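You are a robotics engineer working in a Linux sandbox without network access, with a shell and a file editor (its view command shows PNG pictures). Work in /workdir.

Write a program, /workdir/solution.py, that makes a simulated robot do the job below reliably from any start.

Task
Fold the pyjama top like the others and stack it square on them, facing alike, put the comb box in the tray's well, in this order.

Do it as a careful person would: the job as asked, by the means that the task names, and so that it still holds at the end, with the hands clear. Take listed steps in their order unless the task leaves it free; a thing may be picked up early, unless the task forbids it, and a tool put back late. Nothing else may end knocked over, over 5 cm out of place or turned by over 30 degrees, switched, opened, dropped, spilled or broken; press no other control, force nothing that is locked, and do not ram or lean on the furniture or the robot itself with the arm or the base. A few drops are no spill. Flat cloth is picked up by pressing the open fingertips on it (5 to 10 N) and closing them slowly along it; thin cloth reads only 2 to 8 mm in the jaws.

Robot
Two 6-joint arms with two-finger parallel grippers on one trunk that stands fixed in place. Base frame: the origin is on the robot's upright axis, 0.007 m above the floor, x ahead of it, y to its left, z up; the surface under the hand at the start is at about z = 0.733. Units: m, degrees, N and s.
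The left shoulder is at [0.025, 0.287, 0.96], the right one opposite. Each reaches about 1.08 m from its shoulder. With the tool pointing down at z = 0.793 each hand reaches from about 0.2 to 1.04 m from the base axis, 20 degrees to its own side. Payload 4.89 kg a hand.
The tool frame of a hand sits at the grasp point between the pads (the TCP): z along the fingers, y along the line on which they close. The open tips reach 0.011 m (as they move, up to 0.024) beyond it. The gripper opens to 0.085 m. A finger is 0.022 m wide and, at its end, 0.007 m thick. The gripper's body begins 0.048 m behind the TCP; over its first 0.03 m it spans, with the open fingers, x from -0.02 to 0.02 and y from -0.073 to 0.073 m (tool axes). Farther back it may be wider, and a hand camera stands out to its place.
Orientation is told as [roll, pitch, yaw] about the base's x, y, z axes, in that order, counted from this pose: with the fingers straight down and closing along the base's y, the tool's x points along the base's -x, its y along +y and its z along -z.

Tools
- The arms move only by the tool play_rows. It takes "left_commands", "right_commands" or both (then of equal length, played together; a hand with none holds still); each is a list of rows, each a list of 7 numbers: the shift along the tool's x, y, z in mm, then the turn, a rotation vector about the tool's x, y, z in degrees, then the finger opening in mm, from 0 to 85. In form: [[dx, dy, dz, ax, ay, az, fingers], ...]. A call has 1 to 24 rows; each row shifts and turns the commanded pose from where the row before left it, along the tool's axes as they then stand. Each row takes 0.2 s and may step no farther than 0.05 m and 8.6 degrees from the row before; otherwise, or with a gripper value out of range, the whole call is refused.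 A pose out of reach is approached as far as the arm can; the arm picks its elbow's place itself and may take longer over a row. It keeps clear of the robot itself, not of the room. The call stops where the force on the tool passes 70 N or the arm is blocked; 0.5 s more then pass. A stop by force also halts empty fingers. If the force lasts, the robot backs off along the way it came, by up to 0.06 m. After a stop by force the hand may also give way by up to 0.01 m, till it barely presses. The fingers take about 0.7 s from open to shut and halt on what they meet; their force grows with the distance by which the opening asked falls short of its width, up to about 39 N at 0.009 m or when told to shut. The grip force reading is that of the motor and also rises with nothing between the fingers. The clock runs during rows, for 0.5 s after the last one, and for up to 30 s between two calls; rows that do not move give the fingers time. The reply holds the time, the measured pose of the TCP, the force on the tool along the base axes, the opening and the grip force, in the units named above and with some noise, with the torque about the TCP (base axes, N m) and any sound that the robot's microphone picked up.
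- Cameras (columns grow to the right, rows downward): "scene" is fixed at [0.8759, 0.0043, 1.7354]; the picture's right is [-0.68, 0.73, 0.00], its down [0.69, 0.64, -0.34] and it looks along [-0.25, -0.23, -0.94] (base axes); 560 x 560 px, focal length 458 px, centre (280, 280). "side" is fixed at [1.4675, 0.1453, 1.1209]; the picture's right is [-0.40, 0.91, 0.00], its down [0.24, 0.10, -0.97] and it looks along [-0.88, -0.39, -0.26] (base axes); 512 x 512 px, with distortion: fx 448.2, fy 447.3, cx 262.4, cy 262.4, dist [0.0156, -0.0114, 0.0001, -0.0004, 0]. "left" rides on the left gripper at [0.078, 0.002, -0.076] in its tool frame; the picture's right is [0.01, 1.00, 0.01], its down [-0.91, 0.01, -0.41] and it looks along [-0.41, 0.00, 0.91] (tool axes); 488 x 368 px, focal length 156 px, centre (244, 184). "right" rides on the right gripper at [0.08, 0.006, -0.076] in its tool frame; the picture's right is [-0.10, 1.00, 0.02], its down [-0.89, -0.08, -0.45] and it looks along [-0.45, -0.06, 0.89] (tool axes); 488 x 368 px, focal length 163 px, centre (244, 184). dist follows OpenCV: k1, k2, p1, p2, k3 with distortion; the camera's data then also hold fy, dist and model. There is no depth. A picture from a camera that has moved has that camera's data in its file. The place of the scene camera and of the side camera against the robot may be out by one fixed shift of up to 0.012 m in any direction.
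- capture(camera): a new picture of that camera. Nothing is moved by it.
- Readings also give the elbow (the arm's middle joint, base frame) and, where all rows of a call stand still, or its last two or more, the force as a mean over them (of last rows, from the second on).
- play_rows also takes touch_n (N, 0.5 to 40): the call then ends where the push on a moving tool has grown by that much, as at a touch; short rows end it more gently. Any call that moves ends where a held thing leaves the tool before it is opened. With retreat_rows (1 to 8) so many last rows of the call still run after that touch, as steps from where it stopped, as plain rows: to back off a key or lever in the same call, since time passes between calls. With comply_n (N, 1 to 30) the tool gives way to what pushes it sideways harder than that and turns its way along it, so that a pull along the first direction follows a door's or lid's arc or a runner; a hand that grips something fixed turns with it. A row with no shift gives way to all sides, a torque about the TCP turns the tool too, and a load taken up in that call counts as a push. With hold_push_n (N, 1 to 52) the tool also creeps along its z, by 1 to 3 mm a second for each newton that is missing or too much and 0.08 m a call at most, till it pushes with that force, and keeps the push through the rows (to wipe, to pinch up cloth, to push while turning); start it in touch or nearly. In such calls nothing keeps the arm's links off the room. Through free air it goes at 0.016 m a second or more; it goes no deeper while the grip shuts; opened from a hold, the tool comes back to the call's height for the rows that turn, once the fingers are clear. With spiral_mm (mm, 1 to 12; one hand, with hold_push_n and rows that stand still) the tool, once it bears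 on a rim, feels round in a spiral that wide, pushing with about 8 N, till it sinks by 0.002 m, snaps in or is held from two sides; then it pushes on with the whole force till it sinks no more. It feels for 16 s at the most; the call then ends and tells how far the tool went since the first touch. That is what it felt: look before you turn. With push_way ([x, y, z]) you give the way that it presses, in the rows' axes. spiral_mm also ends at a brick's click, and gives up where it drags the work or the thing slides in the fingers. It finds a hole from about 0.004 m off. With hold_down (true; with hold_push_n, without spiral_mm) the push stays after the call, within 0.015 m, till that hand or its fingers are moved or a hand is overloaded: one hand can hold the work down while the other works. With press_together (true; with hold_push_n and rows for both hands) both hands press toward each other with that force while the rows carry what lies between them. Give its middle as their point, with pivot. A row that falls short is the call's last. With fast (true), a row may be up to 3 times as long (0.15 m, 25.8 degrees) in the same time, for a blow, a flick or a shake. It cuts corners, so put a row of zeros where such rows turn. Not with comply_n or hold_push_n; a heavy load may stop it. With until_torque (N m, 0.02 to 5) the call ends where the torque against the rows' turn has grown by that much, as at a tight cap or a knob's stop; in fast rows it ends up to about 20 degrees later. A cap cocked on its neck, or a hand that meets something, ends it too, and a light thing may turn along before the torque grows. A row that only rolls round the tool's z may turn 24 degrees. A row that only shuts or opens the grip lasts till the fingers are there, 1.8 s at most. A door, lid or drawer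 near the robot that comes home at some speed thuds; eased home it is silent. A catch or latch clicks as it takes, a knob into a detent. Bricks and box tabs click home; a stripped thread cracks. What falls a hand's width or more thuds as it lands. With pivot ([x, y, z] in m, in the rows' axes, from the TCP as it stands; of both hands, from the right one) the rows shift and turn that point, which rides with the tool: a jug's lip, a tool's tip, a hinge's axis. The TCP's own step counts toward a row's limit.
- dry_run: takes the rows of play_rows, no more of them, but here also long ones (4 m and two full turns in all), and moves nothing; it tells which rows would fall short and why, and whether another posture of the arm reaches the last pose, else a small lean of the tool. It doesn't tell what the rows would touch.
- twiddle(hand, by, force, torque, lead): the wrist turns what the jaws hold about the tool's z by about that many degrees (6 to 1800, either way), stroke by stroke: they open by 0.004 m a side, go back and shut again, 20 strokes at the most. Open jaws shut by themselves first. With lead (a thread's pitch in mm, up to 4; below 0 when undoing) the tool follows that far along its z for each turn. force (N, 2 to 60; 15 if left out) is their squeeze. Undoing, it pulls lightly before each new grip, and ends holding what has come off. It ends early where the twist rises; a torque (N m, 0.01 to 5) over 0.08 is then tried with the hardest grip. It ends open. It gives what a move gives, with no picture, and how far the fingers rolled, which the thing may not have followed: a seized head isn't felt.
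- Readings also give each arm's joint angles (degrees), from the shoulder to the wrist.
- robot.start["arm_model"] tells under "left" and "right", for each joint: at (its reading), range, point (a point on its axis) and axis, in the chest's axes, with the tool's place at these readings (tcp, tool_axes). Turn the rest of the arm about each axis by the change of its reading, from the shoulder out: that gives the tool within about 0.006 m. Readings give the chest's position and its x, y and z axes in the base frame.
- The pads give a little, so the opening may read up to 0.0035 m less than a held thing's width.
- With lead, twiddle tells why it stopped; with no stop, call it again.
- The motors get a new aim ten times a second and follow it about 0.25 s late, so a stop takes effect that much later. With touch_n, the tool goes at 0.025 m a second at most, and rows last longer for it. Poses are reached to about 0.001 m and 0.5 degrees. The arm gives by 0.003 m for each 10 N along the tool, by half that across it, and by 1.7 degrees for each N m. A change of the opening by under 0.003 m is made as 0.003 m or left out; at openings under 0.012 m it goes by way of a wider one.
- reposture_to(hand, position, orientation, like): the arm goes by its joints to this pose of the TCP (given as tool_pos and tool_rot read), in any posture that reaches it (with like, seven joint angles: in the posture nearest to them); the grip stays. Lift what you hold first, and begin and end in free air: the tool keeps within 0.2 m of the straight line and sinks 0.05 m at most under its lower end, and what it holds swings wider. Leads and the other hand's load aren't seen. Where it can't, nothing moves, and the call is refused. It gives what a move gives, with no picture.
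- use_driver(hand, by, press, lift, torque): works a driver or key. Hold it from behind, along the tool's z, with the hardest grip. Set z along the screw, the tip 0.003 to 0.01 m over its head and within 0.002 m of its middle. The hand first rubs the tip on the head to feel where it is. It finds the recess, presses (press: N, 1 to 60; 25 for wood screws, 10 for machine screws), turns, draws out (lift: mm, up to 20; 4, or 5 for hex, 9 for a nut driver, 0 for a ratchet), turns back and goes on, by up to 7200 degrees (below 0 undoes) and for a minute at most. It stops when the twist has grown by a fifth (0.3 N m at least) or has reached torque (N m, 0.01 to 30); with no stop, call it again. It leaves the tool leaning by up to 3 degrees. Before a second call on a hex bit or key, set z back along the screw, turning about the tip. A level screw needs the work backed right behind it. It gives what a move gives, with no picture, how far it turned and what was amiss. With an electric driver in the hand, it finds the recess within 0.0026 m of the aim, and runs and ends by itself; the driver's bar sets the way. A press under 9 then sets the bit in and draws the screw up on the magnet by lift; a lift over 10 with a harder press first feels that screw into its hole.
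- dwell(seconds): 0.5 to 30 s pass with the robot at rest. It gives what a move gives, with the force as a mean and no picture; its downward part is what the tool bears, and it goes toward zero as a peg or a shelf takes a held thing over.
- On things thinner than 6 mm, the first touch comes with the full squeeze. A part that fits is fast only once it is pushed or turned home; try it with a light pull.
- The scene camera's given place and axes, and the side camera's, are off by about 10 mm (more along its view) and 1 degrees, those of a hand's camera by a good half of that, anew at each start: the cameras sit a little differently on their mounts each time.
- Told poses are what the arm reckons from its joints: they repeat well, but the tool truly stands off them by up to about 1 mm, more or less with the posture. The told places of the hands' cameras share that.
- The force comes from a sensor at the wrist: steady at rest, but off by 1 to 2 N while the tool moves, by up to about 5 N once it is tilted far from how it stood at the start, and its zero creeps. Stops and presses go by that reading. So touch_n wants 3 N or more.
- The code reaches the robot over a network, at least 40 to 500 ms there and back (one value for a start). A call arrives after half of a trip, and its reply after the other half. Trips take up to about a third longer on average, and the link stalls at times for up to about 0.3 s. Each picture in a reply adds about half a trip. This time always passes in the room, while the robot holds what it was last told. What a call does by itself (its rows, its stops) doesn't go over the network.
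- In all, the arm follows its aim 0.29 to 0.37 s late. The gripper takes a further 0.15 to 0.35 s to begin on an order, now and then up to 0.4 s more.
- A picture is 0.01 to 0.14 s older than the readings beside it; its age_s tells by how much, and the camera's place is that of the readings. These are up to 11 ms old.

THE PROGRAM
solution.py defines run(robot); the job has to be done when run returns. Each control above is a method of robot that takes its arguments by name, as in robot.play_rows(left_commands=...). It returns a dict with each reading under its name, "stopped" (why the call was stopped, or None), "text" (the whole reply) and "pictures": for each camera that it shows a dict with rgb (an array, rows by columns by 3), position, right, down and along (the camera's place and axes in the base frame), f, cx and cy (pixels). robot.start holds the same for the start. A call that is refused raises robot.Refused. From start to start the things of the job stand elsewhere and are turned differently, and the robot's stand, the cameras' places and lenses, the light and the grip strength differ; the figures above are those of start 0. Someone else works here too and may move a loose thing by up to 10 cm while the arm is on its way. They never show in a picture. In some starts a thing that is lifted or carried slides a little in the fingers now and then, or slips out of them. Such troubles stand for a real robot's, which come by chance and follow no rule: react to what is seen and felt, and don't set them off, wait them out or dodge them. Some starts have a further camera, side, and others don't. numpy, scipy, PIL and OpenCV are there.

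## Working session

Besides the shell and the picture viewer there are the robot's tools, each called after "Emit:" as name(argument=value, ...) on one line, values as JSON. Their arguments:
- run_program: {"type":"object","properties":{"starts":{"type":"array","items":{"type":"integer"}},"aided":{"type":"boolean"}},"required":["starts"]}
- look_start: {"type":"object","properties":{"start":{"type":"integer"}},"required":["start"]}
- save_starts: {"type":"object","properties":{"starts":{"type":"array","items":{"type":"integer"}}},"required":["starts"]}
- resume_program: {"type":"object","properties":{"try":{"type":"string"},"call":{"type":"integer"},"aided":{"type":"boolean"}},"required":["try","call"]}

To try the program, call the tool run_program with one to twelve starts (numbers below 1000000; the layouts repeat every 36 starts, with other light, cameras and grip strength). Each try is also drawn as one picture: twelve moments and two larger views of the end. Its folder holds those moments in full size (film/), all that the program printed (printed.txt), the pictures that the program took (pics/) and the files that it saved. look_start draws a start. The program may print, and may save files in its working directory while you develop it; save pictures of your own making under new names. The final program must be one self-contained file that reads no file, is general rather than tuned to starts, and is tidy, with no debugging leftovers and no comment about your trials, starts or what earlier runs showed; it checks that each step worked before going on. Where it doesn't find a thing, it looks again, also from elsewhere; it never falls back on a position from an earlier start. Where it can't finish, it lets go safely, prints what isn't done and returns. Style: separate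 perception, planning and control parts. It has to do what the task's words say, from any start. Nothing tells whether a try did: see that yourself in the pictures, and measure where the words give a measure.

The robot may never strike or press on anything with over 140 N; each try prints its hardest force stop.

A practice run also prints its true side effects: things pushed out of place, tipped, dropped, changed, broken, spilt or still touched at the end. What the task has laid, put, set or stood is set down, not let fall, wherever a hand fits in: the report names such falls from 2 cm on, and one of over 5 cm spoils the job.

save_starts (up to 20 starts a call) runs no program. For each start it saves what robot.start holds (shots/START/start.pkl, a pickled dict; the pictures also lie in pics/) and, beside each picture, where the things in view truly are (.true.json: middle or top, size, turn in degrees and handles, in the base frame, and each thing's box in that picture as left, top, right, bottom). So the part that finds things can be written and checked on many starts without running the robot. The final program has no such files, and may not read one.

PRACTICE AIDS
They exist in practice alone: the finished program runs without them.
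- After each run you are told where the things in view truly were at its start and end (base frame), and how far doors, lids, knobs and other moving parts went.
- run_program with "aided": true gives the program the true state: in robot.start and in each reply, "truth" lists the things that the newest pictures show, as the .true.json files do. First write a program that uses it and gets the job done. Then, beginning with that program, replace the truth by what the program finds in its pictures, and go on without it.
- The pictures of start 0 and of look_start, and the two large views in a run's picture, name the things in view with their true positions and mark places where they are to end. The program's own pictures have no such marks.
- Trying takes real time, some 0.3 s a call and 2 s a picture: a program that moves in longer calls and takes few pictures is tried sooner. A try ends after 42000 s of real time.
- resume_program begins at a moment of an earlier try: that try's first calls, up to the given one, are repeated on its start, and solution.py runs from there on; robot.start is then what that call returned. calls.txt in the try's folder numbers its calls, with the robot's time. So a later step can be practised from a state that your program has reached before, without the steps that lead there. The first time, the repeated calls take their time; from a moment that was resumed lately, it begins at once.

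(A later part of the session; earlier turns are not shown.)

```bash
cd /workdir && cat src/60_arms.py src/64_skills.py
```

```text
# =====================================================================================
# Control: arms and cameras
# =====================================================================================

class Trouble(Exception):
    """A step that did not work."""


class Arms:
    """Turns aims in the base frame into rows, and keeps the newest readings."""

    STEP, TURN, ROLL, ROWS = 0.048, 8.3, 23.0, 24

    def __init__(self, robot):
        self.robot = robot
        self.reading = robot.start
        self.reach = {h: Reach(robot.start["arm_model"][h], np.array(robot.start["chest position"])) for h in HANDS}
        self.opening = {h: 0.0 if self.width(h) < 0.015 else min(85.0, 1000 * self.width(h)) for h in HANDS}

    def pos(self, hand):
        return np.array(self.reading[hand + "_tool_pos"], float)

    def axes(self, hand):
        return Rotation.from_euler("xyz", self.reading[hand + "_tool_rot"], degrees=True).as_matrix() * [-1, 1, -1]

    def pose(self, hand):
        return Aim(self.pos(hand), self.axes(hand))

    def yaw(self, hand):
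        return self.reach[hand].yaw(self.pose(hand))

    def force(self, hand):
        return np.array(self.reading[hand + "_contact_force"], float)

    def width(self, hand):
        return self.reading[hand + "_grip_width"]

    def squeeze(self, hand):
        return self.reading[hand + "_grip_force"]

    def _leg(self, hand, old, new, count):
        """Poses along a straight leg, rolling the way that keeps the last joint inside its range."""
        reach = self.reach[hand]
        rolls = [reach.roll(aim.pos, aim.axes) for aim in (old, new)]
        poses = []
        for part in np.arange(1, count + 1) / count:
            mix = lambda a, b: a + (b - a) * part
            pos = mix(old.pos, new.pos)
            axes = reach.rolled(pos, unit(mix(old.axes[:, 2], new.axes[:, 2])), mix(*rolls))
            poses.append(Aim(pos, axes, mix(old.opening, new.opening)))
        return poses

    @staticmethod
    def _rows(old, poses):
        rows = []
        for new in poses:
            turn = Rotation.from_matrix(old.axes.T @ new.axes).as_rotvec(degrees=True)
            rows.append([*(1000 * old.axes.T @ (new.pos - old.pos)), *turn, new.opening])
            old = new
        return np.round(rows, 3)

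    def preview(self, legs, count):
        """Some of the poses of both hands on their way through these legs."""
        now = {h: replace(self.pose(h), opening=0.0) for h in HANDS}
        for leg in legs:
            goal = {h: replace(leg.get(h, now[h]), opening=0.0) for h in HANDS}
            yield from (dict(zip(HANDS, aims)) for aims in zip(*(self._leg(h, now[h], goal[h], count) for h in HANDS)))
            now = goal

    def move(self, *legs, **options):
        """Go through the legs: each a dict of an Aim for each hand that moves, and perhaps its least "rows".

        Gives the reason if the hands did not get to the end.
        """
        hands = [h for h in HANDS if any(h in leg for leg in legs)]
        now = {h: Aim(self.pos(h), self.axes(h), self.opening[h]) for h in hands}
        scale = 3.0 if options.get("fast") else 1.0
        rows = {h: [] for h in hands}
        for leg in legs:
            goal = {h: replace(now[h], **{k: v for k, v in vars(leg.get(h, Aim())).items() if v is not None})
                    for h in hands}
            count = leg.get("rows", 1)
            while True:
                part = {h: self._rows(now[h], self._leg(h, now[h], goal[h], count)) for h in hands}
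                excess = max(max(length(r[:, :3]).max() / (1000 * self.STEP), length(r[:, 3:6]).max() / self.TURN)
                             for r in part.values()) / scale
                if excess <= 1.0:
                    break
                count = max(count + 1, int(count * excess))
            for h in hands:
                rows[h] += part[h].tolist()
            now = goal
        for first in range(0, len(rows[hands[0]]), self.ROWS):
            call = {h + "_commands": rows[h][first:first + self.ROWS] for h in hands}
            self.reading = self.robot.play_rows(**call, **options)
            SAY(self)
            for h in hands:
                self.opening[h] = call[h + "_commands"][-1][6]
            if self.reading["stopped"] or "out of reach" in self.reading["text"]:
                return self.reading["stopped"] or "a pose was out of reach"
        return None

    def wait(self, seconds):
        self.reading = self.robot.dwell(seconds=seconds)




# =====================================================================================
# Control: handling cloth
# =====================================================================================

class Hands:
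    """The moves that cloth is handled with. Each raises Trouble where it does not work."""

    def __init__(self, arms, planner):
        self.arms, self.planner, self.z = arms, planner, planner.table.z

    def go(self, *legs, **options):
        stopped = self.arms.move(*legs, **options)
        if stopped:
            raise Trouble(stopped)

    def holds_cloth(self, hand):
        return 0.0004 < self.arms.width(hand) < 0.02

    def carry(self, legs, **options):
        self.go(*legs, **options)
        if not all(self.holds_cloth(hand) for hand in HANDS if hand in legs[-1]):
            raise Trouble("the cloth slipped out")

    def tightness(self, legs, count=6):
        """How much closer than they may the arms come on their way through these legs."""
        return -min(0.0, *map(self.planner.gap, self.arms.preview(legs, count)))

    def hold(self, hands):
        return Hold.of({hand: self.arms.pose(hand) for hand in hands}, self.arms.reach, self.z)

    def fly(self, aims):
        """Bring these empty hands to their aims and any other out of the way, one after the other if they would meet."""
        leg = {hand: aims.get(hand) or self.planner.rest(hand) for hand in HANDS}
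        rest = {hand: self.planner.rest(hand) for hand in HANDS}
        ways = [[leg]] + [[{hand: goal[hand]}, leg] for goal in (leg, rest) for hand in HANDS] + [[rest, leg]]
        while ways:
            way = ways.pop(np.argmin([self.tightness(way) for way in ways]))
            if not (stopped := self.arms.move(*way, fast=True)):
                return
            if self.arms.reading["stopped"]:
                break
        raise Trouble(stopped)

    def pinch(self, pinches, enough=0.0):
        """Press the open fingertips on the cloth, and sweep the outer one along the table up to the inner one.

        A hand that catches less than enough tries once more, farther in.
        """
        aims = {hand: pinch.aim for hand, pinch in pinches.items()}
        self.fly({hand: self.planner.above(hand, aim) for hand, aim in aims.items()})
        self.go({hand: aim.shifted(0.014 * UP) for hand, aim in aims.items()}, {**aims, "rows": 2})
        for hand, pinch in pinches.items():
            self._close(hand, pinch)
            if not self.holds_cloth(hand) or self.arms.width(hand) < enough:
                LOG('again', hand)
                deeper = pinch.aim.shifted(at(0.01 * pinch.inward), pinch.aim.opening + 10)
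                self.go({hand: pinch.aim.shifted(0.008 * UP, deeper.opening), "rows": 3},
                        {hand: deeper.shifted(0.035 * UP)}, {hand: deeper, "rows": 3})
                self._close(hand, pinch)
            if not self.holds_cloth(hand):
                raise Trouble(f"the {hand} hand caught no cloth")

    def _close(self, hand, pinch):
        shut = Aim(self.arms.pos(hand) + pinch.shift, opening=0)
        self.arms.move({hand: shut, "rows": 5}, {hand: Aim(), "rows": 2},
                       hold_push_n=7, push_way=np.round(-pinch.aim.axes[2], 3).tolist())

    def rise(self, hands, height, opening=None):
        return {hand: self.planner.above(hand, replace(self.arms.pose(hand), opening=opening), height) for hand in hands}

    def release(self, hands):
        """Open a little and draw the fingers up out of the cloth."""
        self.go(*[{**self.rise(hands, height, 26), "rows": rows} for height, rows in ((0.006, 3), (0.012, 2), (0.1, 2))])

    def put_down(self):
        """After trouble: lower whatever cloth the hands hold onto the free part of the table, and let go."""
        hands = [hand for hand in HANDS if self.holds_cloth(hand)]
        if hands and ((hold := self.hold(hands)).height > 0.04 or self.planner.room(hold.frame.origin) < 0):
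            places = Grid(hold.frame.origin, 0.8, 0.02).places().reshape(-1, 2)
            tips = {hand: places + hold.tips(hand)[:2] - hold.frame.origin for hand in hands}
            worth = np.min([np.minimum(self.planner.room(tips[hand]), 1.08 - self.planner.distance(hand, tips[hand]))
                            for hand in hands], axis=0) - 0.2 * length(places - hold.frame.origin)
            raised = replace(hold, height=max(hold.height, 0.4 * (self.planner.tray.rim.outside(hold.frame.origin) < 0.08)))
            over = replace(raised, frame=Frame(places[np.argmax(worth)], hold.frame.angle))
            if len(hands) == 1:
                other = HANDS[hands == ["left"]]
                self.arms.move(self.rise([other], 0.06, 26), {other: self.planner.rest(other)}, fast=True)
            self.arms.move(*self.planner.route([hold, raised, over, replace(over, height=0.04)])[1:])
        low = [hand for hand in HANDS if self.arms.opening[hand] < 20 or self.hold([hand]).height < 0.08]
        if low:
            opening = min(85.0, 1000 * max(map(self.arms.width, low)) + 24)
            self.arms.move({**self.rise(low, 0.006, opening), "rows": 4}, self.rise(low, 0.12))

    def stretch(self, hold):
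        """Draw the hands apart until the cloth between them is taut. Gives the width at which it is just straight."""
        wide = self.planner.route([replace(hold, width=max(0.48, hold.width + 0.01))])[0]
        self.arms.move(wide, touch_n=3.5)
        return self.hold(HANDS).width - 0.014

    def hang_and_lay(self, hanging):
        """Lift the top clear, shake it out, and lower it while drawing it back, so that it comes to lie stretched out."""
        self.pinch(hanging.pinches)
        self.go(self.rise(hanging.pinches, 0.07))
        low = self.hold(hanging.pinches)
        hold = replace(low, width=max(low.width - 0.02, 0.0), twists=hanging.twists or low.twists)
        laying = self.plan_laying(hanging, hold)
        hold = replace(laying.holds[-1].toward(laying.holds[0], 0.3), height=0.5 if hold.width else 0.56)
        self.carry(min(self.planner.lifts(low, hold), key=lambda legs: self.tightness(legs, 2)), fast=True)
        poses = {hand: self.arms.pose(hand) for hand in hold.hands}
        self.go(*[{hand: pose.shifted(-drop * UP) for hand, pose in poses.items()} for drop in (0.09, 0) * 2], fast=True)
        if hold.width:
            hold = replace(hold, width=self.stretch(hold))
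            laying = self.plan_laying(hanging, hold)
        LOG('lay', hanging.name, laying.holds[-1].frame, hold.width, 'run', length(laying.holds[0].frame.origin - laying.holds[-1].frame.origin), laying.drape.depth, laying.cost)
        over = replace(laying.holds[0], height=laying.holds[0].height + 0.04)
        self.carry(self.planner.route([hold, over] + laying.holds, laying.lean)[1:])
        self.release(hold.hands)
        return laying

    def plan_laying(self, hanging, hold):
        if laying := self.planner.lay(hold, hanging.drapes_for(hold.width)):
            return laying
        raise Trouble("there is no room to lay the top")

    def finish(self, stroke):
        """Carry pinched cloth to the stroke's end, open a little, and draw the fingers off its edge."""
        self.carry(stroke.legs[:-1] + [{**stroke.legs[-1], "rows": 2}])
        openings = {hand: 1000 * self.arms.width(hand) + 18 for hand in stroke.pinches}
        self.go(*[{"rows": rows, **{hand: self.planner.above(hand, end.shifted(at(out * stroke.off), openings[hand]), up)
                                    for hand, end in stroke.legs[-1].items()}}
                  for out, up, rows in ((0.003, 0.005, 3), (0.008, 0.009, 2), (0.03, 0.02, 2), (0.03, 0.09, 1))])

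    def stroke(self, stroke):
        self.pinch(stroke.pinches)
        self.finish(stroke)

    def slide(self, hand, take, put):
        """Take a thin wall between the fingers, slide it along the table, and let go."""
        self.fly({hand: self.planner.above(hand, replace(take, opening=32))})
        self.go({hand: take.shifted(0.016 * UP)})
        self.go({hand: take}, touch_n=8)
        self.go({hand: Aim(opening=0), "rows": 4}, {hand: Aim(), "rows": 2})
        if not 0.0008 < self.arms.width(hand) < 0.009:
            raise Trouble("the fingers missed the tray's rim")
        self.go({hand: put, "rows": 3 + int(length(put.pos - take.pos) / 0.015)})
        self.go({hand: Aim(opening=24), "rows": 2}, {hand: Aim(), "rows": 3}, self.rise([hand], 0.1))

    def holds_box(self, hand, squeeze=1.5):
        return self.arms.width(hand) > self.arms.opening[hand] / 1000 and self.arms.squeeze(hand) > squeeze

    def grasp(self, hand, aim):
        """Come down round the box, and close a little further each time until the fingers just have it: it dents easily."""
        self.go({hand: aim.shifted(0.02 * UP, aim.opening)})
        self.go({hand: aim}, touch_n=8)
        for opening in 1000 * BOX_SIZE[1] + np.arange(3.5, -8, -0.8):
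            self.go({hand: Aim(opening=opening + 4)}, {hand: Aim()}, {hand: Aim(opening=opening)}, {hand: Aim(), "rows": 3})
            if self.holds_box(hand, 3.0):
                return
        raise Trouble("the fingers missed the comb box")

    def set_down(self, hand, aim):
        """Lower what the hand holds until it stands, and tell whether that is at the aim's height."""
        self.go({hand: aim.shifted(0.025 * UP)})
        self.arms.move({hand: aim.shifted(-0.006 * UP)}, touch_n=4)
        return self.arms.pos(hand)[2] < aim.pos[2] + 0.009

    def move_box(self, hand, take, put):
        """Carry the box to the well and stand it there; if it meets something on the way down, take it back."""
        self.grasp(hand, take)
        route = self.planner.box_route(hand, replace(take, opening=None), put)
        self.go(*route)
        if not self.holds_box(hand):
            raise Trouble("the comb box slipped out")
        if not self.set_down(hand, put):
            self.go(*route[::-1])
            self.set_down(hand, take)
        opening = 1000 * self.arms.width(hand) + 9
        self.go({**self.rise([hand], 0.001, opening), "rows": 2}, {hand: Aim(), "rows": 3}, self.rise([hand], 0.12))
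```

```bash
cd /workdir && cat src/80_job.py exp/dev.py
```

```text
# =====================================================================================
# The job
# =====================================================================================

class Scout:
    """Finds the things with the hands' cameras, and keeps the planner's picture of them fresh."""

    def __init__(self, arms):
        self.eyes = Eyes(arms)
        for ahead in (0.8, 0.9, 0.72):
            views = self.eyes.survey(ahead)
            self.table = self.eyes.table
            if tray := find_tray(views, self.table):
                break
        else:
            raise Trouble("the tray is not to be seen")
        self.planner = Planner(arms.reach, self.table, tray)
        self.hands = Hands(arms, self.planner)
        self.planner.box = self._box(views, self.table.centre, 1.0)
        self.top_place = (find_top(views, self.table, tray)[0] or self.table).centre
        KEEP('survey', views=views, table=self.table, tray=tray, box=self.planner.box, errors=self.eyes.errors)

    def look(self, hand, place, distance, roll=0.0):
        self.hands.fly({hand: self.planner.viewpoint(hand, place, distance, roll)})
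        return self.eyes.view(hand)

    def top(self, distance=0.45, height=0.003):
        """The outline of the top on the table, and the views that show it."""
        views = []
        for hand, distance, roll in (("left", distance, 0), ("left", 0.53, 0), ("left", 0.53, 60), ("right", 0.53, 0)):
            views.append(self.look(hand, self.top_place, distance, roll))
            shape, whole = find_top(views, self.table, self.planner.tray, height)
            self.top_place = (shape or self.table).centre
            if whole:
                break
        KEEP('look', views=views)
        return shape, views

    def face_up(self, lie):
        views = [self.look("left", lie.frame.place((0.32, 0.0)), 0.24)]
        clarity = neckline(views, Frame(lie.frame.place(lie.collar()), lie.frame.angle), self.table.z + 0.004)[0]
        KEEP('neck', views=views, frame=lie.frame, clarity=clarity)
        return bool(clarity > 0.025)

    def tray(self):
        """The tray as it now stands, and the views that show it."""
        for distance, roll in ((0.38, 0), (0.5, 0), (0.38, 0), (0.5, 60), (0.38, 0)):
            old = self.planner.tray
            views = [self.look("right", old.rim.centre, distance, roll)]
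            tray = follow_tray(views, old)
            KEEP('tray', views=views, tray=tray)
            self.planner.tray = tray or old
            if tray and tray.shift_from(old) < 0.012:
                return tray, views
        raise Trouble("the tray is not to be seen")

    def pile(self):
        tray, views = self.tray()
        tray.pile = measure_pile(views, tray, tray.pile.z) or tray.pile
        return tray.pile

    def _box(self, views, place, within):
        grid = Grid(self.table.centre, self.table.size - 0.01, 0.001, self.table.angle)
        allowed = (length(grid.places() - place) < within) & (self.planner.tray.pile.outside(grid.places()) > 0.005)
        box = find_box(views, grid, self.table.z, allowed)
        if box and self.planner.tray.rim.outside(box.centre) < 0:
            return find_box(views, grid, self.table.z + FLOOR_HEIGHT, allowed)
        return box

    def box(self):
        """The comb box from near by: sought where it was last seen, then all over the table."""
        table, last = self.table, self.planner.box
        spots = [(last.centre, 0.25), (last.centre, 0.45)] if last else []
        spots += [(table.place((ahead, aside)), 0.45) for ahead in (-0.2, 0.05) for aside in (-0.4, 0.0, 0.4)]
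        for place, distance in spots:
            for _ in range(3):
                views = [self.look("right", place, distance)]
                box = self._box(views, place, 1.2 * distance)
                KEEP('box', views=views, box=box)
                if not box:
                    break
                if distance < 0.3 and length(box.centre - place) < 0.05:
                    self.planner.box = box
                    return box
                place, distance = box.centre, 0.25
        raise Trouble("the comb box is not to be seen")


class Job:
    """The steps of the job. Each looks first, and looks again to see that it worked."""

    def __init__(self, robot):
        self.scout = Scout(Arms(robot))
        self.hands, self.planner = self.scout.hands, self.scout.planner
        self.pattern, self.folder = Pattern(), Folder(self.planner)
        self.home = None

    def recover(self, trouble):
        print(f"Trying again: {trouble}.")
        LOG('TROUBLE', trouble)
        self.hands.put_down()

    def top(self, *how):
        shape, views = self.scout.top(*how)
        if not shape:
            raise Trouble("the top is not on the table")
        return shape, views

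    def spread(self):
        """Hang the top up and lay it out until it lies smooth, face down, with its collar toward the robot."""
        spreader, face_up = Spreader(self.planner), None
        for _ in range(20):
            lie = self.pattern.fits(self.top()[0])[0]
            LOG('expected', face_up)
            face_up = self.scout.face_up(lie) if lie.shows_collar() else face_up
            LOG('area', lie.shape.area, 'score', lie.score, 'face up', face_up, lie.frame)
            if spreader.tried[-1:] == ["last"] and not spreader.failed and lie.score > 0.85 and lie.shows_collar() and not face_up:
                return lie.centred()
            hanging = spreader.choose(lie, face_up)
            if not hanging:
                raise Trouble("the top is out of reach")
            try:
                laying = self.hands.hang_and_lay(hanging)
                self.scout.top_place = laying.holds[-1].frame.place((laying.drape.depth / 2, 0.0))
                face_up, spreader.failed = laying.drape.face_up, []
            except Trouble as trouble:
                self.recover(trouble)
                face_up, spreader.failed = None, spreader.failed + [hanging.name]
        raise Trouble("the top would not lie flat")

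    def fold(self, lie, plans, height):
        """Make the first of these folds, each from one spot of the pattern to another, that is within reach."""
        for start, end in plans:
            if stroke := self.folder.fold(*lie.frame.place([start, end]), height):
                LOG('fold', list(stroke.pinches), start, np.array(end), stroke.cost)
                self.hands.stroke(stroke)
                self.scout.top_place = lie.frame.place((0.28, 0.0))
                return replace(lie, shape=self.top(0.35, 0.005)[0])
        raise Trouble("a fold is out of reach")

    def fold_sides(self, lie, width):
        """Turn each side in, then its sleeve, and its hem's corner if that stayed behind."""
        for side in (1, -1):
            seams = [lie.edge((station, 0.0), (0, side)) for station in np.arange(0.08, 0.15, 0.015)]
            lie = self.fold(lie, [(seam, (seam[0], side * width - seam[1])) for seam in seams], 0.012)
            cuff, shoulder = lie.outermost(side, 0.16, 0.33), np.array([0.366, side * width / 2])
            lie = self.fold(lie, [(cuff, shoulder + min(length(cuff - shoulder), 0.163) * heading(-128 * side))], 0.016)
            corner = lie.outermost(side, -0.05, 0.1)
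            if side * corner[1] > width / 2 + 0.015:
                lie = self.fold(lie, [(corner, (corner[0] / 2, side * (width - Pattern.HEM[1])))], 0.012)
        beyond = lie.sides() - width / 2
        LOG('strip', beyond.min(1), beyond.max(1))
        if beyond.min() < -0.018 or beyond.max() > 0.024:
            raise Trouble("the top's sides are not straight")
        return lie

    def fold_in_half(self, lie, leniency):
        """Turn the shoulders over onto the hem. Gives the outline of the folded top, if it is neat."""
        hem, collar = lie.edge((0.1, 0.0), (-1, 0)), lie.collar()
        middle = np.mean([lie.edge((collar[0] - 0.05, 0.0), (0, side))[1] for side in (1, -1)])
        starts = np.array([lie.edge((0.3, middle + aside), (1, 0)) for aside in (-0.056, 0.056)])
        ends = starts * (-1, 1) + (hem[0] + starts[:, 0].mean(), 0.0)
        LOG('half', hem, collar, starts.ravel())
        stroke = self.folder.half_fold(lie.frame.place(starts), lie.frame.place(ends))
        if not stroke:
            raise Trouble("a fold is out of reach")
        self.hands.pinch(stroke.pinches, enough=0.0022)
        self.hands.carry(stroke.legs[:5])
        views = [self.scout.eyes.view(hand) for hand in HANDS]
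        KEEP('mid', views=views, stroke=stroke)
        drift = strip_middle(views, Frame(stroke.end.place((-0.03, 0.0)), stroke.end.angle),
                             lie.sides()[:, 1:6].sum(0).mean(), self.planner.table.z + 0.005)
        stroke = self.folder.steered(replace(stroke, legs=stroke.legs[5:]), drift - 0.005)
        self.hands.finish(stroke)
        self.scout.top_place = stroke.end.place((-0.08, 0.0))
        return self.packet(bearing(stroke.off), leniency)

    def packet(self, angle, leniency):
        shape, views = self.top(0.33, PACKET_HEIGHT)
        packet = shape.oblong(angle, self.planner.table.z + PACKET_HEIGHT)
        if not packet:
            raise Trouble("the folded top has no straight sides")
        flaw, share = max(flaws(views, shape, packet, self.planner.tray.pile.size - 0.005).items(), key=lambda item: item[1])
        if share > leniency:
            raise Trouble(f"the top is badly folded: {flaw}")
        return packet

    def slide_tray(self, goal):
        for _ in range(4):
            if self.planner.tray.shift_from(goal) < 0.015:
                return
            if not (aims := self.planner.tray_aims("right", goal)):
                break
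            try:
                self.hands.slide("right", *aims)
                self.planner.tray = goal
            except Trouble as trouble:
                self.recover(trouble)
            self.scout.tray()
        raise Trouble("the tray would not slide")

    def return_tray(self):
        if self.home:
            self.scout.tray()
            self.slide_tray(self.home)
            self.home = None

    def stack(self, packet):
        """Lay the folded top on the pile, having drawn the tray nearer if both hands do not reach over it."""
        self.scout.pile()
        if self.folder.tray_for(packet) is not self.planner.tray:
            self.home = self.planner.tray
            self.scout.box()
            self.slide_tray(self.folder.tray_for(packet))
            self.scout.pile()
        packet, pile = self.packet(packet.angle, 2.0), self.planner.tray.pile
        LOG('transfer', packet, pile)
        if not (stroke := self.folder.stack(packet, pile)):
            raise Trouble("the pile is out of reach")
        self.hands.stroke(stroke)

    def stack_flaw(self):
        """The worst flaw of the top on the pile, and its share of what is allowed."""
        tray, views = self.scout.tray()
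        KEEP('pile', views=views, pile=tray.pile)
        shape = find_stacked(views, tray.pile)
        packet = shape and shape.oblong(tray.pile.angle, tray.pile.z + PACKET_HEIGHT)
        if not packet:
            return "it has no straight sides", np.inf
        found = flaws(views, shape, packet, tray.pile.size + 0.003)
        found["it lies askew"] = np.abs(tray.pile.outside(packet.corners())).max() / 0.025
        LOG('askew', found["it lies askew"], tray.pile.local(packet.centre), packet.angle - tray.pile.angle)
        return max(found.items(), key=lambda item: item[1])

    def fold_and_stack(self):
        for leniency in (0.9, 1.0, 1.1, 1.3, 1.6):
            try:
                self.return_tray()
                width = self.scout.pile().size[1] - 0.014
                self.stack(self.fold_in_half(self.fold_sides(self.spread(), width), leniency))
                break
            except Trouble as trouble:
                self.recover(trouble)
        else:
            raise Trouble("all tries failed")
        flaw, share = self.stack_flaw()
        self.return_tray()
        if share > 1:
            print(f"The top is on the pile, but not neatly: {flaw}.")

    def take_box(self, box, hand, play):
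        """Hover over the box, see that it is still there, and carry it to the well."""
        if not (aims := self.planner.box_aims(hand, box)):
            raise Trouble("the comb box is out of reach")
        take = replace(aims[0], opening=1000 * BOX_SIZE[1] + play)
        self.hands.fly({hand: self.planner.above(hand, take, 0.11)})
        if not shows_box(self.scout.eyes.view(hand), box):
            raise Trouble("the comb box has been moved")
        self.hands.move_box(hand, take, aims[1])
        self.planner.box = replace(box, centre=self.planner.tray.well.centre, angle=self.planner.tray.well.angle + 90)

    def put_box(self):
        for play in (22, 22, 22, 12, 22, 12, 22, 12, None):
            tray, box = self.scout.tray()[0], self.scout.box()
            LOG('box', box, tray.well.outside(box.corners()).max())
            if tray.well.outside(box.corners()).max() < 0.0:
                return
            try:
                if play:
                    self.take_box(box, "right", play)
            except Trouble as trouble:
                self.recover(trouble)
        raise Trouble("all tries failed")


def run(robot):
    undone = ["the pyjama top is not folded and stacked", "the comb box is not in the well"]
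    job = None
    try:
        job = Job(robot)
        for step in (job.fold_and_stack, job.put_box):
            step()
            undone.pop(0)
    except (Trouble, robot.Refused) as trouble:
        print(f"Not done: {', and '.join(undone)} ({trouble}).")
        if job:
            job.hands.put_down()

import time, pickle, os, json
_T0=time.time(); _N=[0]
def START(): return int(os.getcwd().split('start')[-1].split('_')[0])
def LOG(*a):
    with open('log.txt','a') as f:
        with np.printoptions(precision=3,suppress=True,linewidth=200,legacy='1.25'): print(f'{time.time()-_T0:5.0f}',*[round(float(x),4) if isinstance(x,(float,np.floating)) else x for x in a],file=f)
def DBG(*a,**k): LOG('   ',*a,k)
def SAY(a):
    r=a.reading
    LOG(f"      #{a.robot.n} t={r['clock']} stop={r['stopped']}",'OUT OF REACH' if 'out of reach' in r['text'] else '',*[f"{h[0]}:{r[h+'_tool_pos']}{r[h+'_tool_rot']} F{r[h+'_contact_force']} w{r[h+'_grip_width']} g{r[h+'_grip_force']}" for h in HANDS])
    if 'out of reach' in r['text']: LOG('      TEXT',[l for l in r['text'].split('\n') if 'reach' in l])
def _plain(x):
    if isinstance(x,View): return ('View',{**x.__dict__,'rgb':x.rgb.astype('u1')})
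    if isinstance(x,(list,tuple)): return [_plain(y) for y in x]
    if isinstance(x,dict): return {k:_plain(v) for k,v in x.items()}
    if hasattr(x,'__dict__'): return (type(x).__name__,_plain(x.__dict__))
    return x
def KEEP(tag,**k):
    _N[0]+=1; k['truth']=Spy.me.truth; k['call']=Spy.me.n; LOG('keep',_N[0],tag,'open',[x.get('lies_open') for x in Spy.me.truth or [] if x['name']=='blue pyjama top'])
    pickle.dump(_plain(k),open(f'k{_N[0]:02d}_{tag}.pkl','wb'))
class Spy:
    def __init__(s,r): s.r=r; s.n=0; s.start=r.start; s.Refused=r.Refused; s.truth=None; Spy.me=s
    def __getattr__(s,name):
        def f(**k):
            s.n+=1; x=getattr(s.r,name)(**k)
            if name=='capture': s.truth=x.get('truth')
            return x
        return f
def _obj(x):
    if isinstance(x,tuple):
        o=object.__new__(globals()[x[0]]); o.__dict__.update(x[1] if x[0]=='View' else _obj(x[1]))
        if x[0]=='View': o.rgb=o.rgb.astype('f4')
        return o
    if isinstance(x,list): return [_obj(y) for y in x]
    if isinstance(x,dict): return {k:_obj(v) for k,v in x.items()}
    return x
def RESUME(robot,run):
    S=_obj(pickle.load(open(f'/workdir/runs/{run}_start{START()}/k01_survey.pkl','rb'))); A=Arms(Spy(robot))
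    sc=object.__new__(Scout); sc.eyes=Eyes(A); sc.table=sc.eyes.table=S['table']; sc.eyes.errors=S['errors']
    sc.planner=Planner(A.reach,sc.table,S['tray'],S['box']); sc.hands=Hands(A,sc.planner); sc.top_place=np.array([.8,.15])
    job=object.__new__(Job); job.scout=sc; job.hands,job.planner=sc.hands,sc.planner; job.pattern,job.folder=Pattern(),Folder(sc.planner); job.home=None
    return job
def WATCH(job,hand,target,d=.3):
    r=job.hands.arms.reach[hand]; ax=r.leaning(target,70,0); a=Aim(target-ax@(0.078-.3*d,0,d-.076),ax,85)
    job.hands.arms.move({hand:a},fast=True); KEEP('watch',views=[job.scout.eyes.view(hand)],target=target); job.hands.arms.move({hand:job.planner.rest(hand)},fast=True)
def KEPT(run,name):
    import glob; return _obj(pickle.load(open(glob.glob(f'/workdir/runs/{run}_start{START()}/{name}_*.pkl')[0],'rb')))
_run=run
def run(robot):
    try: _run(Spy(robot))
    except Exception as e:
        import traceback; LOG(traceback.format_exc()); print('CRASH',repr(e))
```

```bash
cd /workdir && grep -v "^ *[0-9]* *#.*stop=None" runs/025_start111/log.txt | cut -c1-330 | head -40; echo; grep -n -B4 "left the tool; the" runs/025_start111/log.txt | sed 's/l:\[.*r:/r:/' | cut -c1-250 | head -40
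```

```text
   18     {'n': 528, 'good': 507, 'med': 0.29412168156904583}
   21     {'clarity': [0.057, 0.0093]}
   21     {'collar': array([ 0.064, -0.001])}
   23 keep 1 survey open []
   31     {'follow': 0.05451739951968193, 'shift': array([0., 0.]), 'turn': 0.0}
   31 keep 2 tray open []
   34 keep 3 box open []
   34 box Oblong(centre=array([ 0.857, -0.5  ]), angle=94.41886982263236, size=array([0.101, 0.029]), z=0.7578012835030654) 0.2636
   37     {'sides': 1.9821146047032612}
   61       #33 t=59.7 stop=stopped in row 6 (right hand): the held thing left the tool; the commanded pose is now the measured one  l:[0.58, 0.501, 1.0191][0.0, -9.9, 23.6] F[0.5, 0.0, -0.3] w0.0851 g0.1 r:[0.8574, -0.5004, 0.7667][0.0, -0.3, -85.6] F[0.1, 0.3, -0.2] w0.03 g3.4
   61 TROUBLE stopped in row 6 (right hand): the held thing left the tool; the commanded pose is now the measured one
   66     {'follow': 0.0536709763109684, 'shift': array([0., 0.]), 'turn': 0.0}
   66 keep 4 tray open []
   69 keep 5 box open []
   69 box Oblong(centre=array([ 0.858, -0.5  ]), angle=94.29767117104953, size=array([0.101, 0.028]), z=0.7578012835030654) 0.2639
   72     {'sides': 1.910273887576239}
   95       #53 t=99.4 stop=stopped in row 6 (right hand): the held thing left the tool; the commanded pose is now the measured one  l:[0.5803, 0.5003, 1.019][0.0, -9.9, 23.6] F[0.2, 0.5, -0.6] w0.0851 g0.0 r:[0.8571, -0.5003, 0.7669][0.3, 0.0, -85.9] F[-0.3, 0.0, 1.3] w0.0296 g11.0
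   95 TROUBLE stopped in row 6 (right hand): the held thing left the tool; the commanded pose is now the measured one
  100     {'follow': 0.05438461899757385, 'shift': array([0., 0.]), 'turn': 0.0}
  100 keep 6 tray open []
  103 keep 7 box open []
  103 box Oblong(centre=array([ 0.858, -0.5  ]), angle=94.02751158339125, size=array([0.101, 0.028]), z=0.7578012835030654) 0.2637
  105     {'sides': 1.9249563823901665}
  130       #73 t=140.4 stop=stopped in row 6 (right hand): the held thing left the tool; the commanded pose is now the measured one  l:[0.5804, 0.4999, 1.0197][0.0, -9.9, 23.6] F[-0.3, 0.8, -0.1] w0.0851 g0.0 r:[0.8581, -0.5001, 0.7673][-0.2, -0.2, -86.0] F[-0.3, 0.0, 0.1] w0.0296 g3.7
  130 TROUBLE stopped in row 6 (right hand): the held thing left the tool; the commanded pose is now the measured one
  135     {'follow': 0.05460108444094658, 'shift': array([0., 0.]), 'turn': 0.0}
  135 keep 8 tray open []
  138 keep 9 box open []
  138 box Oblong(centre=array([ 0.858, -0.5  ]), angle=93.90311561166283, size=array([0.101, 0.028]), z=0.7578012835030654) 0.2637
  141     {'sides': 1.9304349859239502}
  179       #97 t=192.9 stop=stopped in row 1 (right hand): the force on the tool changed by as much as was asked; the commanded pose now lies on the row's line, as far along as the tool got  l:[0.5801, 0.4986, 1.0201][-0.1, -10.3, 23.3] F[0.0, 0.9, -0.5] w0.0851 g0.1 r:[0.7672, -0.202, 0.7692][0.0, -0.2, 62.1] F[-0.2, 0.1, -0.2
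  185     {'follow': 0.05382365360856056, 'shift': array([0., 0.]), 'turn': 0.0}
  185 keep 10 tray open []
  188 keep 11 box open []
  188 box Oblong(centre=array([ 0.765, -0.204]), angle=61.99044927902273, size=array([0.103, 0.029]), z=0.7628012835030654) -0.0205

25-   51       #29 t=49.0 stop=None  r:[0.8574, -0.5004, 0.767][0.0, -0.3, -85.6] F[-0.5, 0.1, -0.1] w0.0314 g0.2
26-   53       #30 t=51.5 stop=None  r:[0.8574, -0.5004, 0.767][0.0, -0.3, -85.6] F[-0.2, -0.2, 0.0] w0.0311 g0.0
27-   55       #31 t=54.1 stop=None  r:[0.8574, -0.5004, 0.767][0.0, -0.3, -85.6] F[-0.5, 0.0, -0.2] w0.03 g0.0
28-   57       #32 t=56.5 stop=None  r:[0.8574, -0.5004, 0.767][0.0, -0.3, -85.6] F[-0.1, 0.0, -0.1] w0.03 g1.2
29:   61       #33 t=59.7 stop=stopped in row 6 (right hand): the held thing left the tool; the commanded pose is now the measured one  r:[0.8574, -0.5004, 0.7667][0.0, -0.3, -85.6] F[0.1, 0.3, -0.2] w0.03 g3.4
30:   61 TROUBLE stopped in row 6 (right hand): the held thing left the tool; the commanded pose is now the measured one
--
48-   87       #49 t=90.3 stop=None  r:[0.8571, -0.5003, 0.7667][0.3, 0.0, -85.9] F[-0.2, 0.0, 0.9] w0.0314 g0.1
49-   88       #50 t=92.5 stop=None  r:[0.8571, -0.5003, 0.7666][0.3, 0.0, -85.9] F[-0.4, 0.0, 0.8] w0.0307 g0.2
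50-   90       #51 t=94.7 stop=None  r:[0.8571, -0.5003, 0.7667][0.3, 0.0, -85.9] F[0.0, -0.1, 1.0] w0.03 g0.2
51-   92       #52 t=96.9 stop=None  r:[0.8571, -0.5003, 0.7667][0.3, 0.0, -85.9] F[-0.3, 0.2, 0.9] w0.03 g2.1
52:   95       #53 t=99.4 stop=stopped in row 6 (right hand): the held thing left the tool; the commanded pose is now the measured one  r:[0.8571, -0.5003, 0.7669][0.3, 0.0, -85.9] F[-0.3, 0.0, 1.3] w0.0296 g11.0
53:   95 TROUBLE stopped in row 6 (right hand): the held thing left the tool; the commanded pose is now the measured one
--
71-  120       #69 t=130.6 stop=None  r:[0.858, -0.5001, 0.7672][-0.2, -0.2, -86.0] F[-0.1, -0.2, 0.1] w0.0318 g0.1
72-  122       #70 t=132.8 stop=None  r:[0.858, -0.5001, 0.7672][-0.2, -0.2, -86.0] F[-0.4, -0.2, 0.6] w0.0307 g0.2
73-  124       #71 t=134.9 stop=None  r:[0.858, -0.5001, 0.7672][-0.2, -0.2, -86.0] F[-0.3, 0.0, 0.4] w0.03 g0.0
74-  127       #72 t=137.3 stop=None  r:[0.858, -0.5001, 0.7672][-0.2, -0.2, -86.0] F[-0.4, -0.3, 0.3] w0.03 g0.2
75:  130       #73 t=140.4 stop=stopped in row 6 (right hand): the held thing left the tool; the commanded pose is now the measured one  r:[0.8581, -0.5001, 0.7673][-0.2, -0.2, -86.0] F[-0.3, 0.0, 0.1] w0.0296 g3.7
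76:  130 TROUBLE stopped in row 6 (right hand): the held thing left the tool; the commanded pose is now the measured one
```

```bash
cd /workdir && cat src/00_head.py src/20_cloth.py
```

```text
"""Fold the pyjama top, stack it on the pile in the tray, and put the comb box in the tray's well."""
from dataclasses import dataclass, replace
from itertools import combinations, product

import cv2
import numpy as np
from scipy import ndimage, optimize
from scipy.spatial import cKDTree
from scipy.spatial.transform import Rotation

HANDS = ("left", "right")
UP = np.array([0.0, 0.0, 1.0])
FINGERTIP = 0.024  # how far the shut fingers reach beyond the TCP

# Rough sizes of the things, in metres; each is measured anew.
TABLE_SIZE, TABLE_HEIGHT = (0.8, 1.2), 0.74
FLOOR_HEIGHT, RIM_HEIGHT, PILE_HEIGHT, PACKET_HEIGHT = 0.005, 0.0195, 0.04, 0.016
BOX_SIZE, BOX_HEIGHT = (0.11, 0.033), 0.018


# =====================================================================================
# Geometry
# =====================================================================================

def unit(v):
    v = np.asarray(v, float)
    return v / np.maximum(np.linalg.norm(v, axis=-1, keepdims=True), 1e-12)


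def length(v):
    return np.linalg.norm(v, axis=-1)


def across(v):
    """A flat vector turned a quarter turn to the left."""
    v = np.asarray(v, float)
    return np.stack([-v[..., 1], v[..., 0]], -1)


def heading(degrees):
    return np.stack([np.cos(np.radians(degrees)), np.sin(np.radians(degrees))], -1)


def bearing(v):
    return np.degrees(np.arctan2(v[..., 1], v[..., 0]))


def wrap(degrees):
    return (degrees + 180.0) % 360.0 - 180.0


def at(xy, z=0.0):
    """Flat points or vectors, given a height."""
    xy = np.asarray(xy, float)[..., :2]
    return np.concatenate([xy, np.broadcast_to(np.asarray(z, float)[..., None], xy.shape[:-1] + (1,))], -1)


def dotted(polygon, spacing):
    """Points along a closed polygon, no farther apart than this."""
    polygon = np.asarray(polygon, float)
    return np.vstack([np.linspace(a, b, int(np.ceil(length(b - a) / spacing)), endpoint=False)
                      for a, b in zip(polygon, np.roll(polygon, -1, axis=0))])


def turn_about(axis, degrees):
    return Rotation.from_rotvec(unit(axis) * np.radians(degrees)).as_matrix()


def tool_axes(pointing, closing):
    """The tool's axes, as columns, for fingers that point and close along these directions."""
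    z = unit(pointing)
    y = unit(closing - z * (closing @ z))
    return np.column_stack([np.cross(y, z), y, z])


@dataclass
class Frame:
    """Level axes: the first runs along the bearing, the second to the left of it."""
    origin: np.ndarray
    angle: float

    def place(self, local):
        return self.origin + np.asarray(local, float) @ heading(np.array([self.angle, self.angle + 90]))

    def local(self, places):
        return (np.asarray(places)[..., :2] - self.origin) @ heading(np.array([self.angle, self.angle + 90])).T


@dataclass
class Oblong:
    """A level rectangle: its middle, the bearing of its first side, its two sides, and its height."""
    centre: np.ndarray
    angle: float
    size: np.ndarray
    z: float = 0.0

    @classmethod
    def around(cls, places, z=0.0):
        """The smallest one round these places, its longer side first."""
        centre, size, angle = cv2.minAreaRect(1000 * np.asarray(places, np.float32))
        return cls(np.array(centre) / 1000, angle + 90 * (size[1] > size[0]), np.sort(size)[::-1] / 1000, z)

    @property
    def axes(self):
        return np.array([heading(self.angle), heading(self.angle + 90)])

    def local(self, places):
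        return (np.asarray(places)[..., :2] - self.centre) @ self.axes.T

    def place(self, local):
        return self.centre + np.asarray(local, float) @ self.axes

    def corners(self, margin=0.0):
        return self.place(np.array([(1, 1), (-1, 1), (-1, -1), (1, -1)]) * (self.size / 2 + margin))

    def outside(self, places):
        """The distance from the outline: negative inside it."""
        beyond = np.abs(self.local(places)) - self.size / 2
        return length(np.maximum(beyond, 0)) + np.minimum(beyond.max(-1), 0)


# =====================================================================================
# Perception: the pyjama top
# =====================================================================================

@dataclass
class Grip:
    """A spot on the cloth's outline, and the direction in which it points away from the cloth."""
    place: np.ndarray
    outward: np.ndarray
    sharpness: float = 0.0


class Shape:
    """The outline of the top as it lies."""

    def __init__(self, grid, mask):
        self.grid, mask = grid, np.pad(mask[1:-1, 1:-1], 1)
        self.places = grid.places()[mask]
        self.centre, self.area = self.places.mean(0), mask.sum() * grid.step ** 2
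        self.depth = grid.step * (ndimage.distance_transform_edt(mask) - ndimage.distance_transform_edt(~mask)
                                  - mask + 0.5)
        contour = max(cv2.findContours(mask.astype(np.uint8), cv2.RETR_EXTERNAL, cv2.CHAIN_APPROX_NONE)[0], key=len)
        self.outline = grid.place(ndimage.gaussian_filter1d(contour[:, 0].astype(float), 1.0, axis=0, mode="wrap"))
        self.slope = -unit(np.stack(np.gradient(blur(self.depth, 3))[::-1], -1)) @ grid.axes
        self.normals = self.slope[contour[:, 0, 1], contour[:, 0, 0]]

    def grip(self, place, sharpness=0.0):
        return Grip(place, unit(place - self.places[length(self.places - place) < 0.035].mean(0)), sharpness)

    def extreme(self, way, near=None, within=0.04):
        """The spot that lies farthest in a direction, perhaps only of those near a place."""
        outline = self.outline
        if near is not None:
            outline = outline[length(outline - near) < within + length(outline - near).min()]
        return self.grip(outline[np.argmax(outline @ way)])

    def oblong(self, angle, z=0.0):
        """The oblong, of about this bearing, whose sides run along the outline."""
        for _ in range(2):
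            local = Frame(self.centre, angle).local(self.outline)
            sides = [local[(self.normals @ heading(angle + 90 * i) > 0.6) & (np.abs(local[:, 1 - i % 2]) < 0.06)] for i in range(4)]
            if min(map(len, sides)) < 10:
                return None
            angle += np.degrees(np.mean([np.polyfit(*side.T, 1)[0] for side in sides[1::2]]))
        high, low = np.reshape([np.median(side[:, i % 2]) for i, side in enumerate(sides)], (2, 2))
        return Oblong(Frame(self.centre, angle).place((high + low) / 2), angle, high - low, z)

    def tips(self):
        """The spots that stick out, the sharpest first: sharp is what leads in a wide range of directions."""
        leaders = self.outline[np.argmax(self.outline @ heading(np.arange(0, 360, 2)).T, axis=0)]
        tips = []
        while len(leaders):
            close = length(leaders[:, None] - leaders) < 0.014
            group = close[np.argmax(close.sum(1))]
            tips.append(self.grip(np.median(leaders[group], axis=0), 2.0 * group.sum()))
            leaders = leaders[~group]
        return [tip for tip in tips if tip.sharpness >= 16]


def find_top(views, table, tray, height=0.003):
    """The largest patch of cloth that is not the pile, and whether the views show all of it."""
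    grid = Grid(table.centre, table.size - 0.008, 0.002, table.angle)
    cloth, seen = cloth_map(views, grid, table.z + height)
    for view in views:
        shadow = view.cast(view.project(at(tray.rim.corners(-0.012), table.z + 0.035)), table.z)
        outline = cv2.convexHull(np.vstack([shadow, tray.rim.corners()]).astype(np.float32))[:, 0]
        cloth &= ~grid.paint(outline)
    blobs = pieces(grow(grow(cloth, -2), 2))
    if not blobs or blobs[0].sum() * grid.step ** 2 < 0.008:
        return None, False
    mask = ndimage.binary_fill_holes(pieces(cloth & grow(blobs[0], 3))[0])
    return Shape(grid, mask), not (grow(mask, 3) & ~seen).any()


class Pattern:
    """The cut of a flat top: x runs from the middle of the hem to the collar, y to the left."""

    HEM, ARMPIT, CUFF, SLEEVE, SHOULDER, NECK = HALF = np.array(
        [(0.0, 0.140), (0.225, 0.144), (0.215, 0.183), (0.290, 0.213), (0.338, 0.122), (0.382, 0.048)])
    OUTLINE = np.vstack([HALF, [(0.375, 0.0)], HALF[::-1] * (1, -1)])
    MIDDLE, WAIST = np.array([(0.19, 0.0), (0.075, 0.141)])

    def __init__(self):
        self.grid = Grid(self.MIDDLE, 1.0, 0.002)
        self.shape = Shape(self.grid, self.grid.paint(self.OUTLINE))

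    def scores(self, shape, poses, tolerance):
        """For poses (x, y, bearing): the length of outline that the shape shares with the pattern, less what spills."""
        places, normals = shape.outline[::4], shape.normals[::4]
        axes = heading(poses[:, 2:] + (0, 90))
        local = np.einsum("pnj,pij->pni", places - poses[:, None, :2], axes)
        columns, rows = np.moveaxis(np.round(self.grid.cell(local)).astype(int).clip(0, self.grid.rows - 1), -1, 0)
        depth = self.shape.depth[rows, columns]
        alike = np.einsum("pni,pij,nj->pn", self.shape.slope[rows, columns], axes, normals).clip(0) ** 8
        return 0.009 * (alike / (1 + (depth / tolerance) ** 2) - 0.6 * (-depth / 0.04 - 0.3).clip(0, 1)).sum(1)

    def fits(self, shape):
        """The ways in which the pattern can lie on the shape, the best first."""
        poses = np.array([(*(tip.place - Frame(0, angle).place(corner * (1, side))), angle)
                          for tip, side in product(shape.tips(), (1, -1))
                          for corner, points in ((self.HEM, 135), (self.SLEEVE, 75), (self.NECK, 15))
                          for angle in bearing(tip.outward) - side * points + np.arange(-48, 49, 4)])
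        fits, nudges = [], np.array(list(product((0, -1, 1), repeat=3))) * (1, 1, 250)
        poses = poses[np.argsort(-self.scores(shape, poses, 0.015))]
        while len(fits) < 6 and len(poses):
            pose = poses[0]
            for step in (0.012, 0.008, 0.008, 0.004, 0.004, 0.004, 0.002, 0.002):
                scores = self.scores(shape, pose + step * nudges, 0.01)
                pose = pose + step * nudges[np.argmax(scores)]
            fits.append(Lie(shape, Frame(pose[:2], wrap(pose[2])), scores.max()))
            poses = poses[1:][(length(poses[1:, :2] - pose[:2]) > 0.06) | (np.abs(wrap(poses[1:, 2] - pose[2])) > 22)]
        return sorted(fits, key=lambda lie: -lie.score)


@dataclass
class Lie:
    """One reading of how the top lies: the frame of its pattern, and the length of outline that agrees with it."""
    shape: Shape
    frame: Frame
    score: float

    def corner(self, spot):
        """The grip at a corner of the pattern, if one shows near where it should be."""
        place = self.frame.place(spot)
        way = unit(place - self.frame.place(Pattern.MIDDLE))
        tips = [tip for tip in self.shape.tips() if tip.sharpness > 50 and length(tip.place - place) < 0.075]
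        if tips:
            return min(tips, key=lambda tip: length(tip.place - place))
        grip = self.shape.extreme(way, place, 0.03)
        return grip if length(grip.place - place) < 0.04 else None

    def shoulder(self, spot):
        """The grip at a shoulder of the pattern, if the cloth's edge runs there."""
        edge = self.edge(spot - (0.07, 0), (1, 0))
        return Grip(self.frame.place(edge), heading(self.frame.angle + 15 * np.sign(spot[1]))) if abs(edge[0] - spot[0]) < 0.035 else None

    def outermost(self, side, low, high):
        """The spot of the outline, between two stations on the axis, that lies farthest out on one side."""
        local = self.frame.local(self.shape.outline)
        return local[np.argmax(side * local[:, 1] - (local[:, 0] < low) - (local[:, 0] > high))]

    def edge(self, start, way):
        """Where a line from a spot of the pattern, in one of its directions, leaves the cloth; in the pattern's frame."""
        line = np.asarray(start) + np.outer(np.arange(0, 0.3, 0.001), unit(way))
        return line[np.argmax(self.shape.grid.sample(self.shape.depth, self.frame.place(line)) < 0)]

    def centred(self):
        """This lie, with its axis through the middles of the waist and the neck, and its origin on the hem."""
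        horns = [self.shape.extreme(heading(self.frame.angle + 15 * side), self.frame.place(Pattern.NECK * (1, side)), 0.025)
                 for side in (1, -1)]
        waist = self.frame.place(np.mean([self.edge((x, 0.0), (0, side)) for x in (0.06, 0.1) for side in (1, -1)], axis=0))
        lie = replace(self, frame=Frame(waist, bearing((horns[0].place + horns[1].place) / 2 - waist)))
        return replace(lie, frame=Frame(lie.frame.place(lie.edge((0.0, 0.0), (-1, 0))), lie.frame.angle))

    def collar(self):
        """The middle of the collar's edge."""
        return self.edge((0.25, 0.0), (1, 0))

    def sides(self):
        """How far the cloth reaches to the left and to the right of the axis, from the hem to the shoulders."""
        return np.array([[self.edge((x, 0.0), (0, side))[1] * side for x in np.arange(0.02, 0.32, 0.01)] for side in (1, -1)])

    def shows_collar(self):
        return self.score > 0.55 and self.collar()[0] > 0.34


def neckline(views, collar, z, doubt=0.0):
    """How clearly the front's deep, round neckline shows behind the frame at the collar's edge, and how far to its left."""
    grid = Grid(collar.origin, 0.28, 0.001, collar.angle)
    shade = blend(views, grid, z, _bands)[0]
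    shifts = lambda most: np.linspace(-most, most, 1 + 2 * round(most / 0.003))
    arcs = np.array(list(product(shifts(doubt), shifts(0.024 + doubt / 2), np.arange(0.038, 0.066, 0.003), (0.044, 0.05, 0.056))))
    marks = -grid.sample(shade, collar.place(arcs[:, None, :2] + arcs[:, None, 2:] * heading(np.linspace(115, 245, 27))))
    clarity = np.percentile(marks, 30, axis=1)
    return clarity.max(), arcs[np.argmax(clarity), 1]


def strip_middle(views, frame, width, z):
    """How far to the left of a frame a strip of this width lies, going by the side edge that each hand's camera sees."""
    grid = Grid(frame.origin, (0.04, 0.3), 0.001, frame.angle)
    middles = []
    for view, side in zip(views, (1, -1)):
        cloth, seen = (mask[::side] for mask in cloth_map([view], grid, z))
        edges = np.nonzero(cloth[:-1] & ~cloth[1:] & grow(seen, -4)[1:])[0] * grid.step - 0.149
        edges = edges[np.abs(edges - width / 2) < 0.05]
        if len(edges) > 20:
            middles.append(side * (np.median(edges) - width / 2))
    DBG(middles=np.round(middles, 3))
    return np.mean(middles) if middles else 0.0


def find_stacked(views, pile):
    """The outline of the pile with what lies on it."""
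    grid = Grid(pile.centre, 0.44, 0.002, pile.angle)
    blobs = pieces(grow(grow(cloth_map(views, grid, pile.z + PACKET_HEIGHT)[0], -2), 2))
    return Shape(grid, ndimage.binary_fill_holes(blobs[0])) if blobs else None


def flaws(views, shape, packet, size):
    """The ways in which a folded top differs from a neat one of this size, each as a share of what is allowed."""
    beyond = packet.outside(shape.outline)
    clarity, aside = neckline(views, Frame(packet.place((packet.size[0] / 2 - 0.01, 0.0)), packet.angle), packet.z + 0.012, 0.027)
    found = {"a part sticks out": beyond.max() / 0.014,
            "it is not square": -beyond.min() / 0.024,
            "its size is wrong": np.abs(packet.size - size).max() / 0.02,
            "its collar is off the middle": abs(aside) / 0.021,
            "its collar does not show": 0.012 / max(clarity, 0.003)}
    DBG(size=packet.size, flaws=np.round(list(found.values()), 2), aside=aside)
    return found
```

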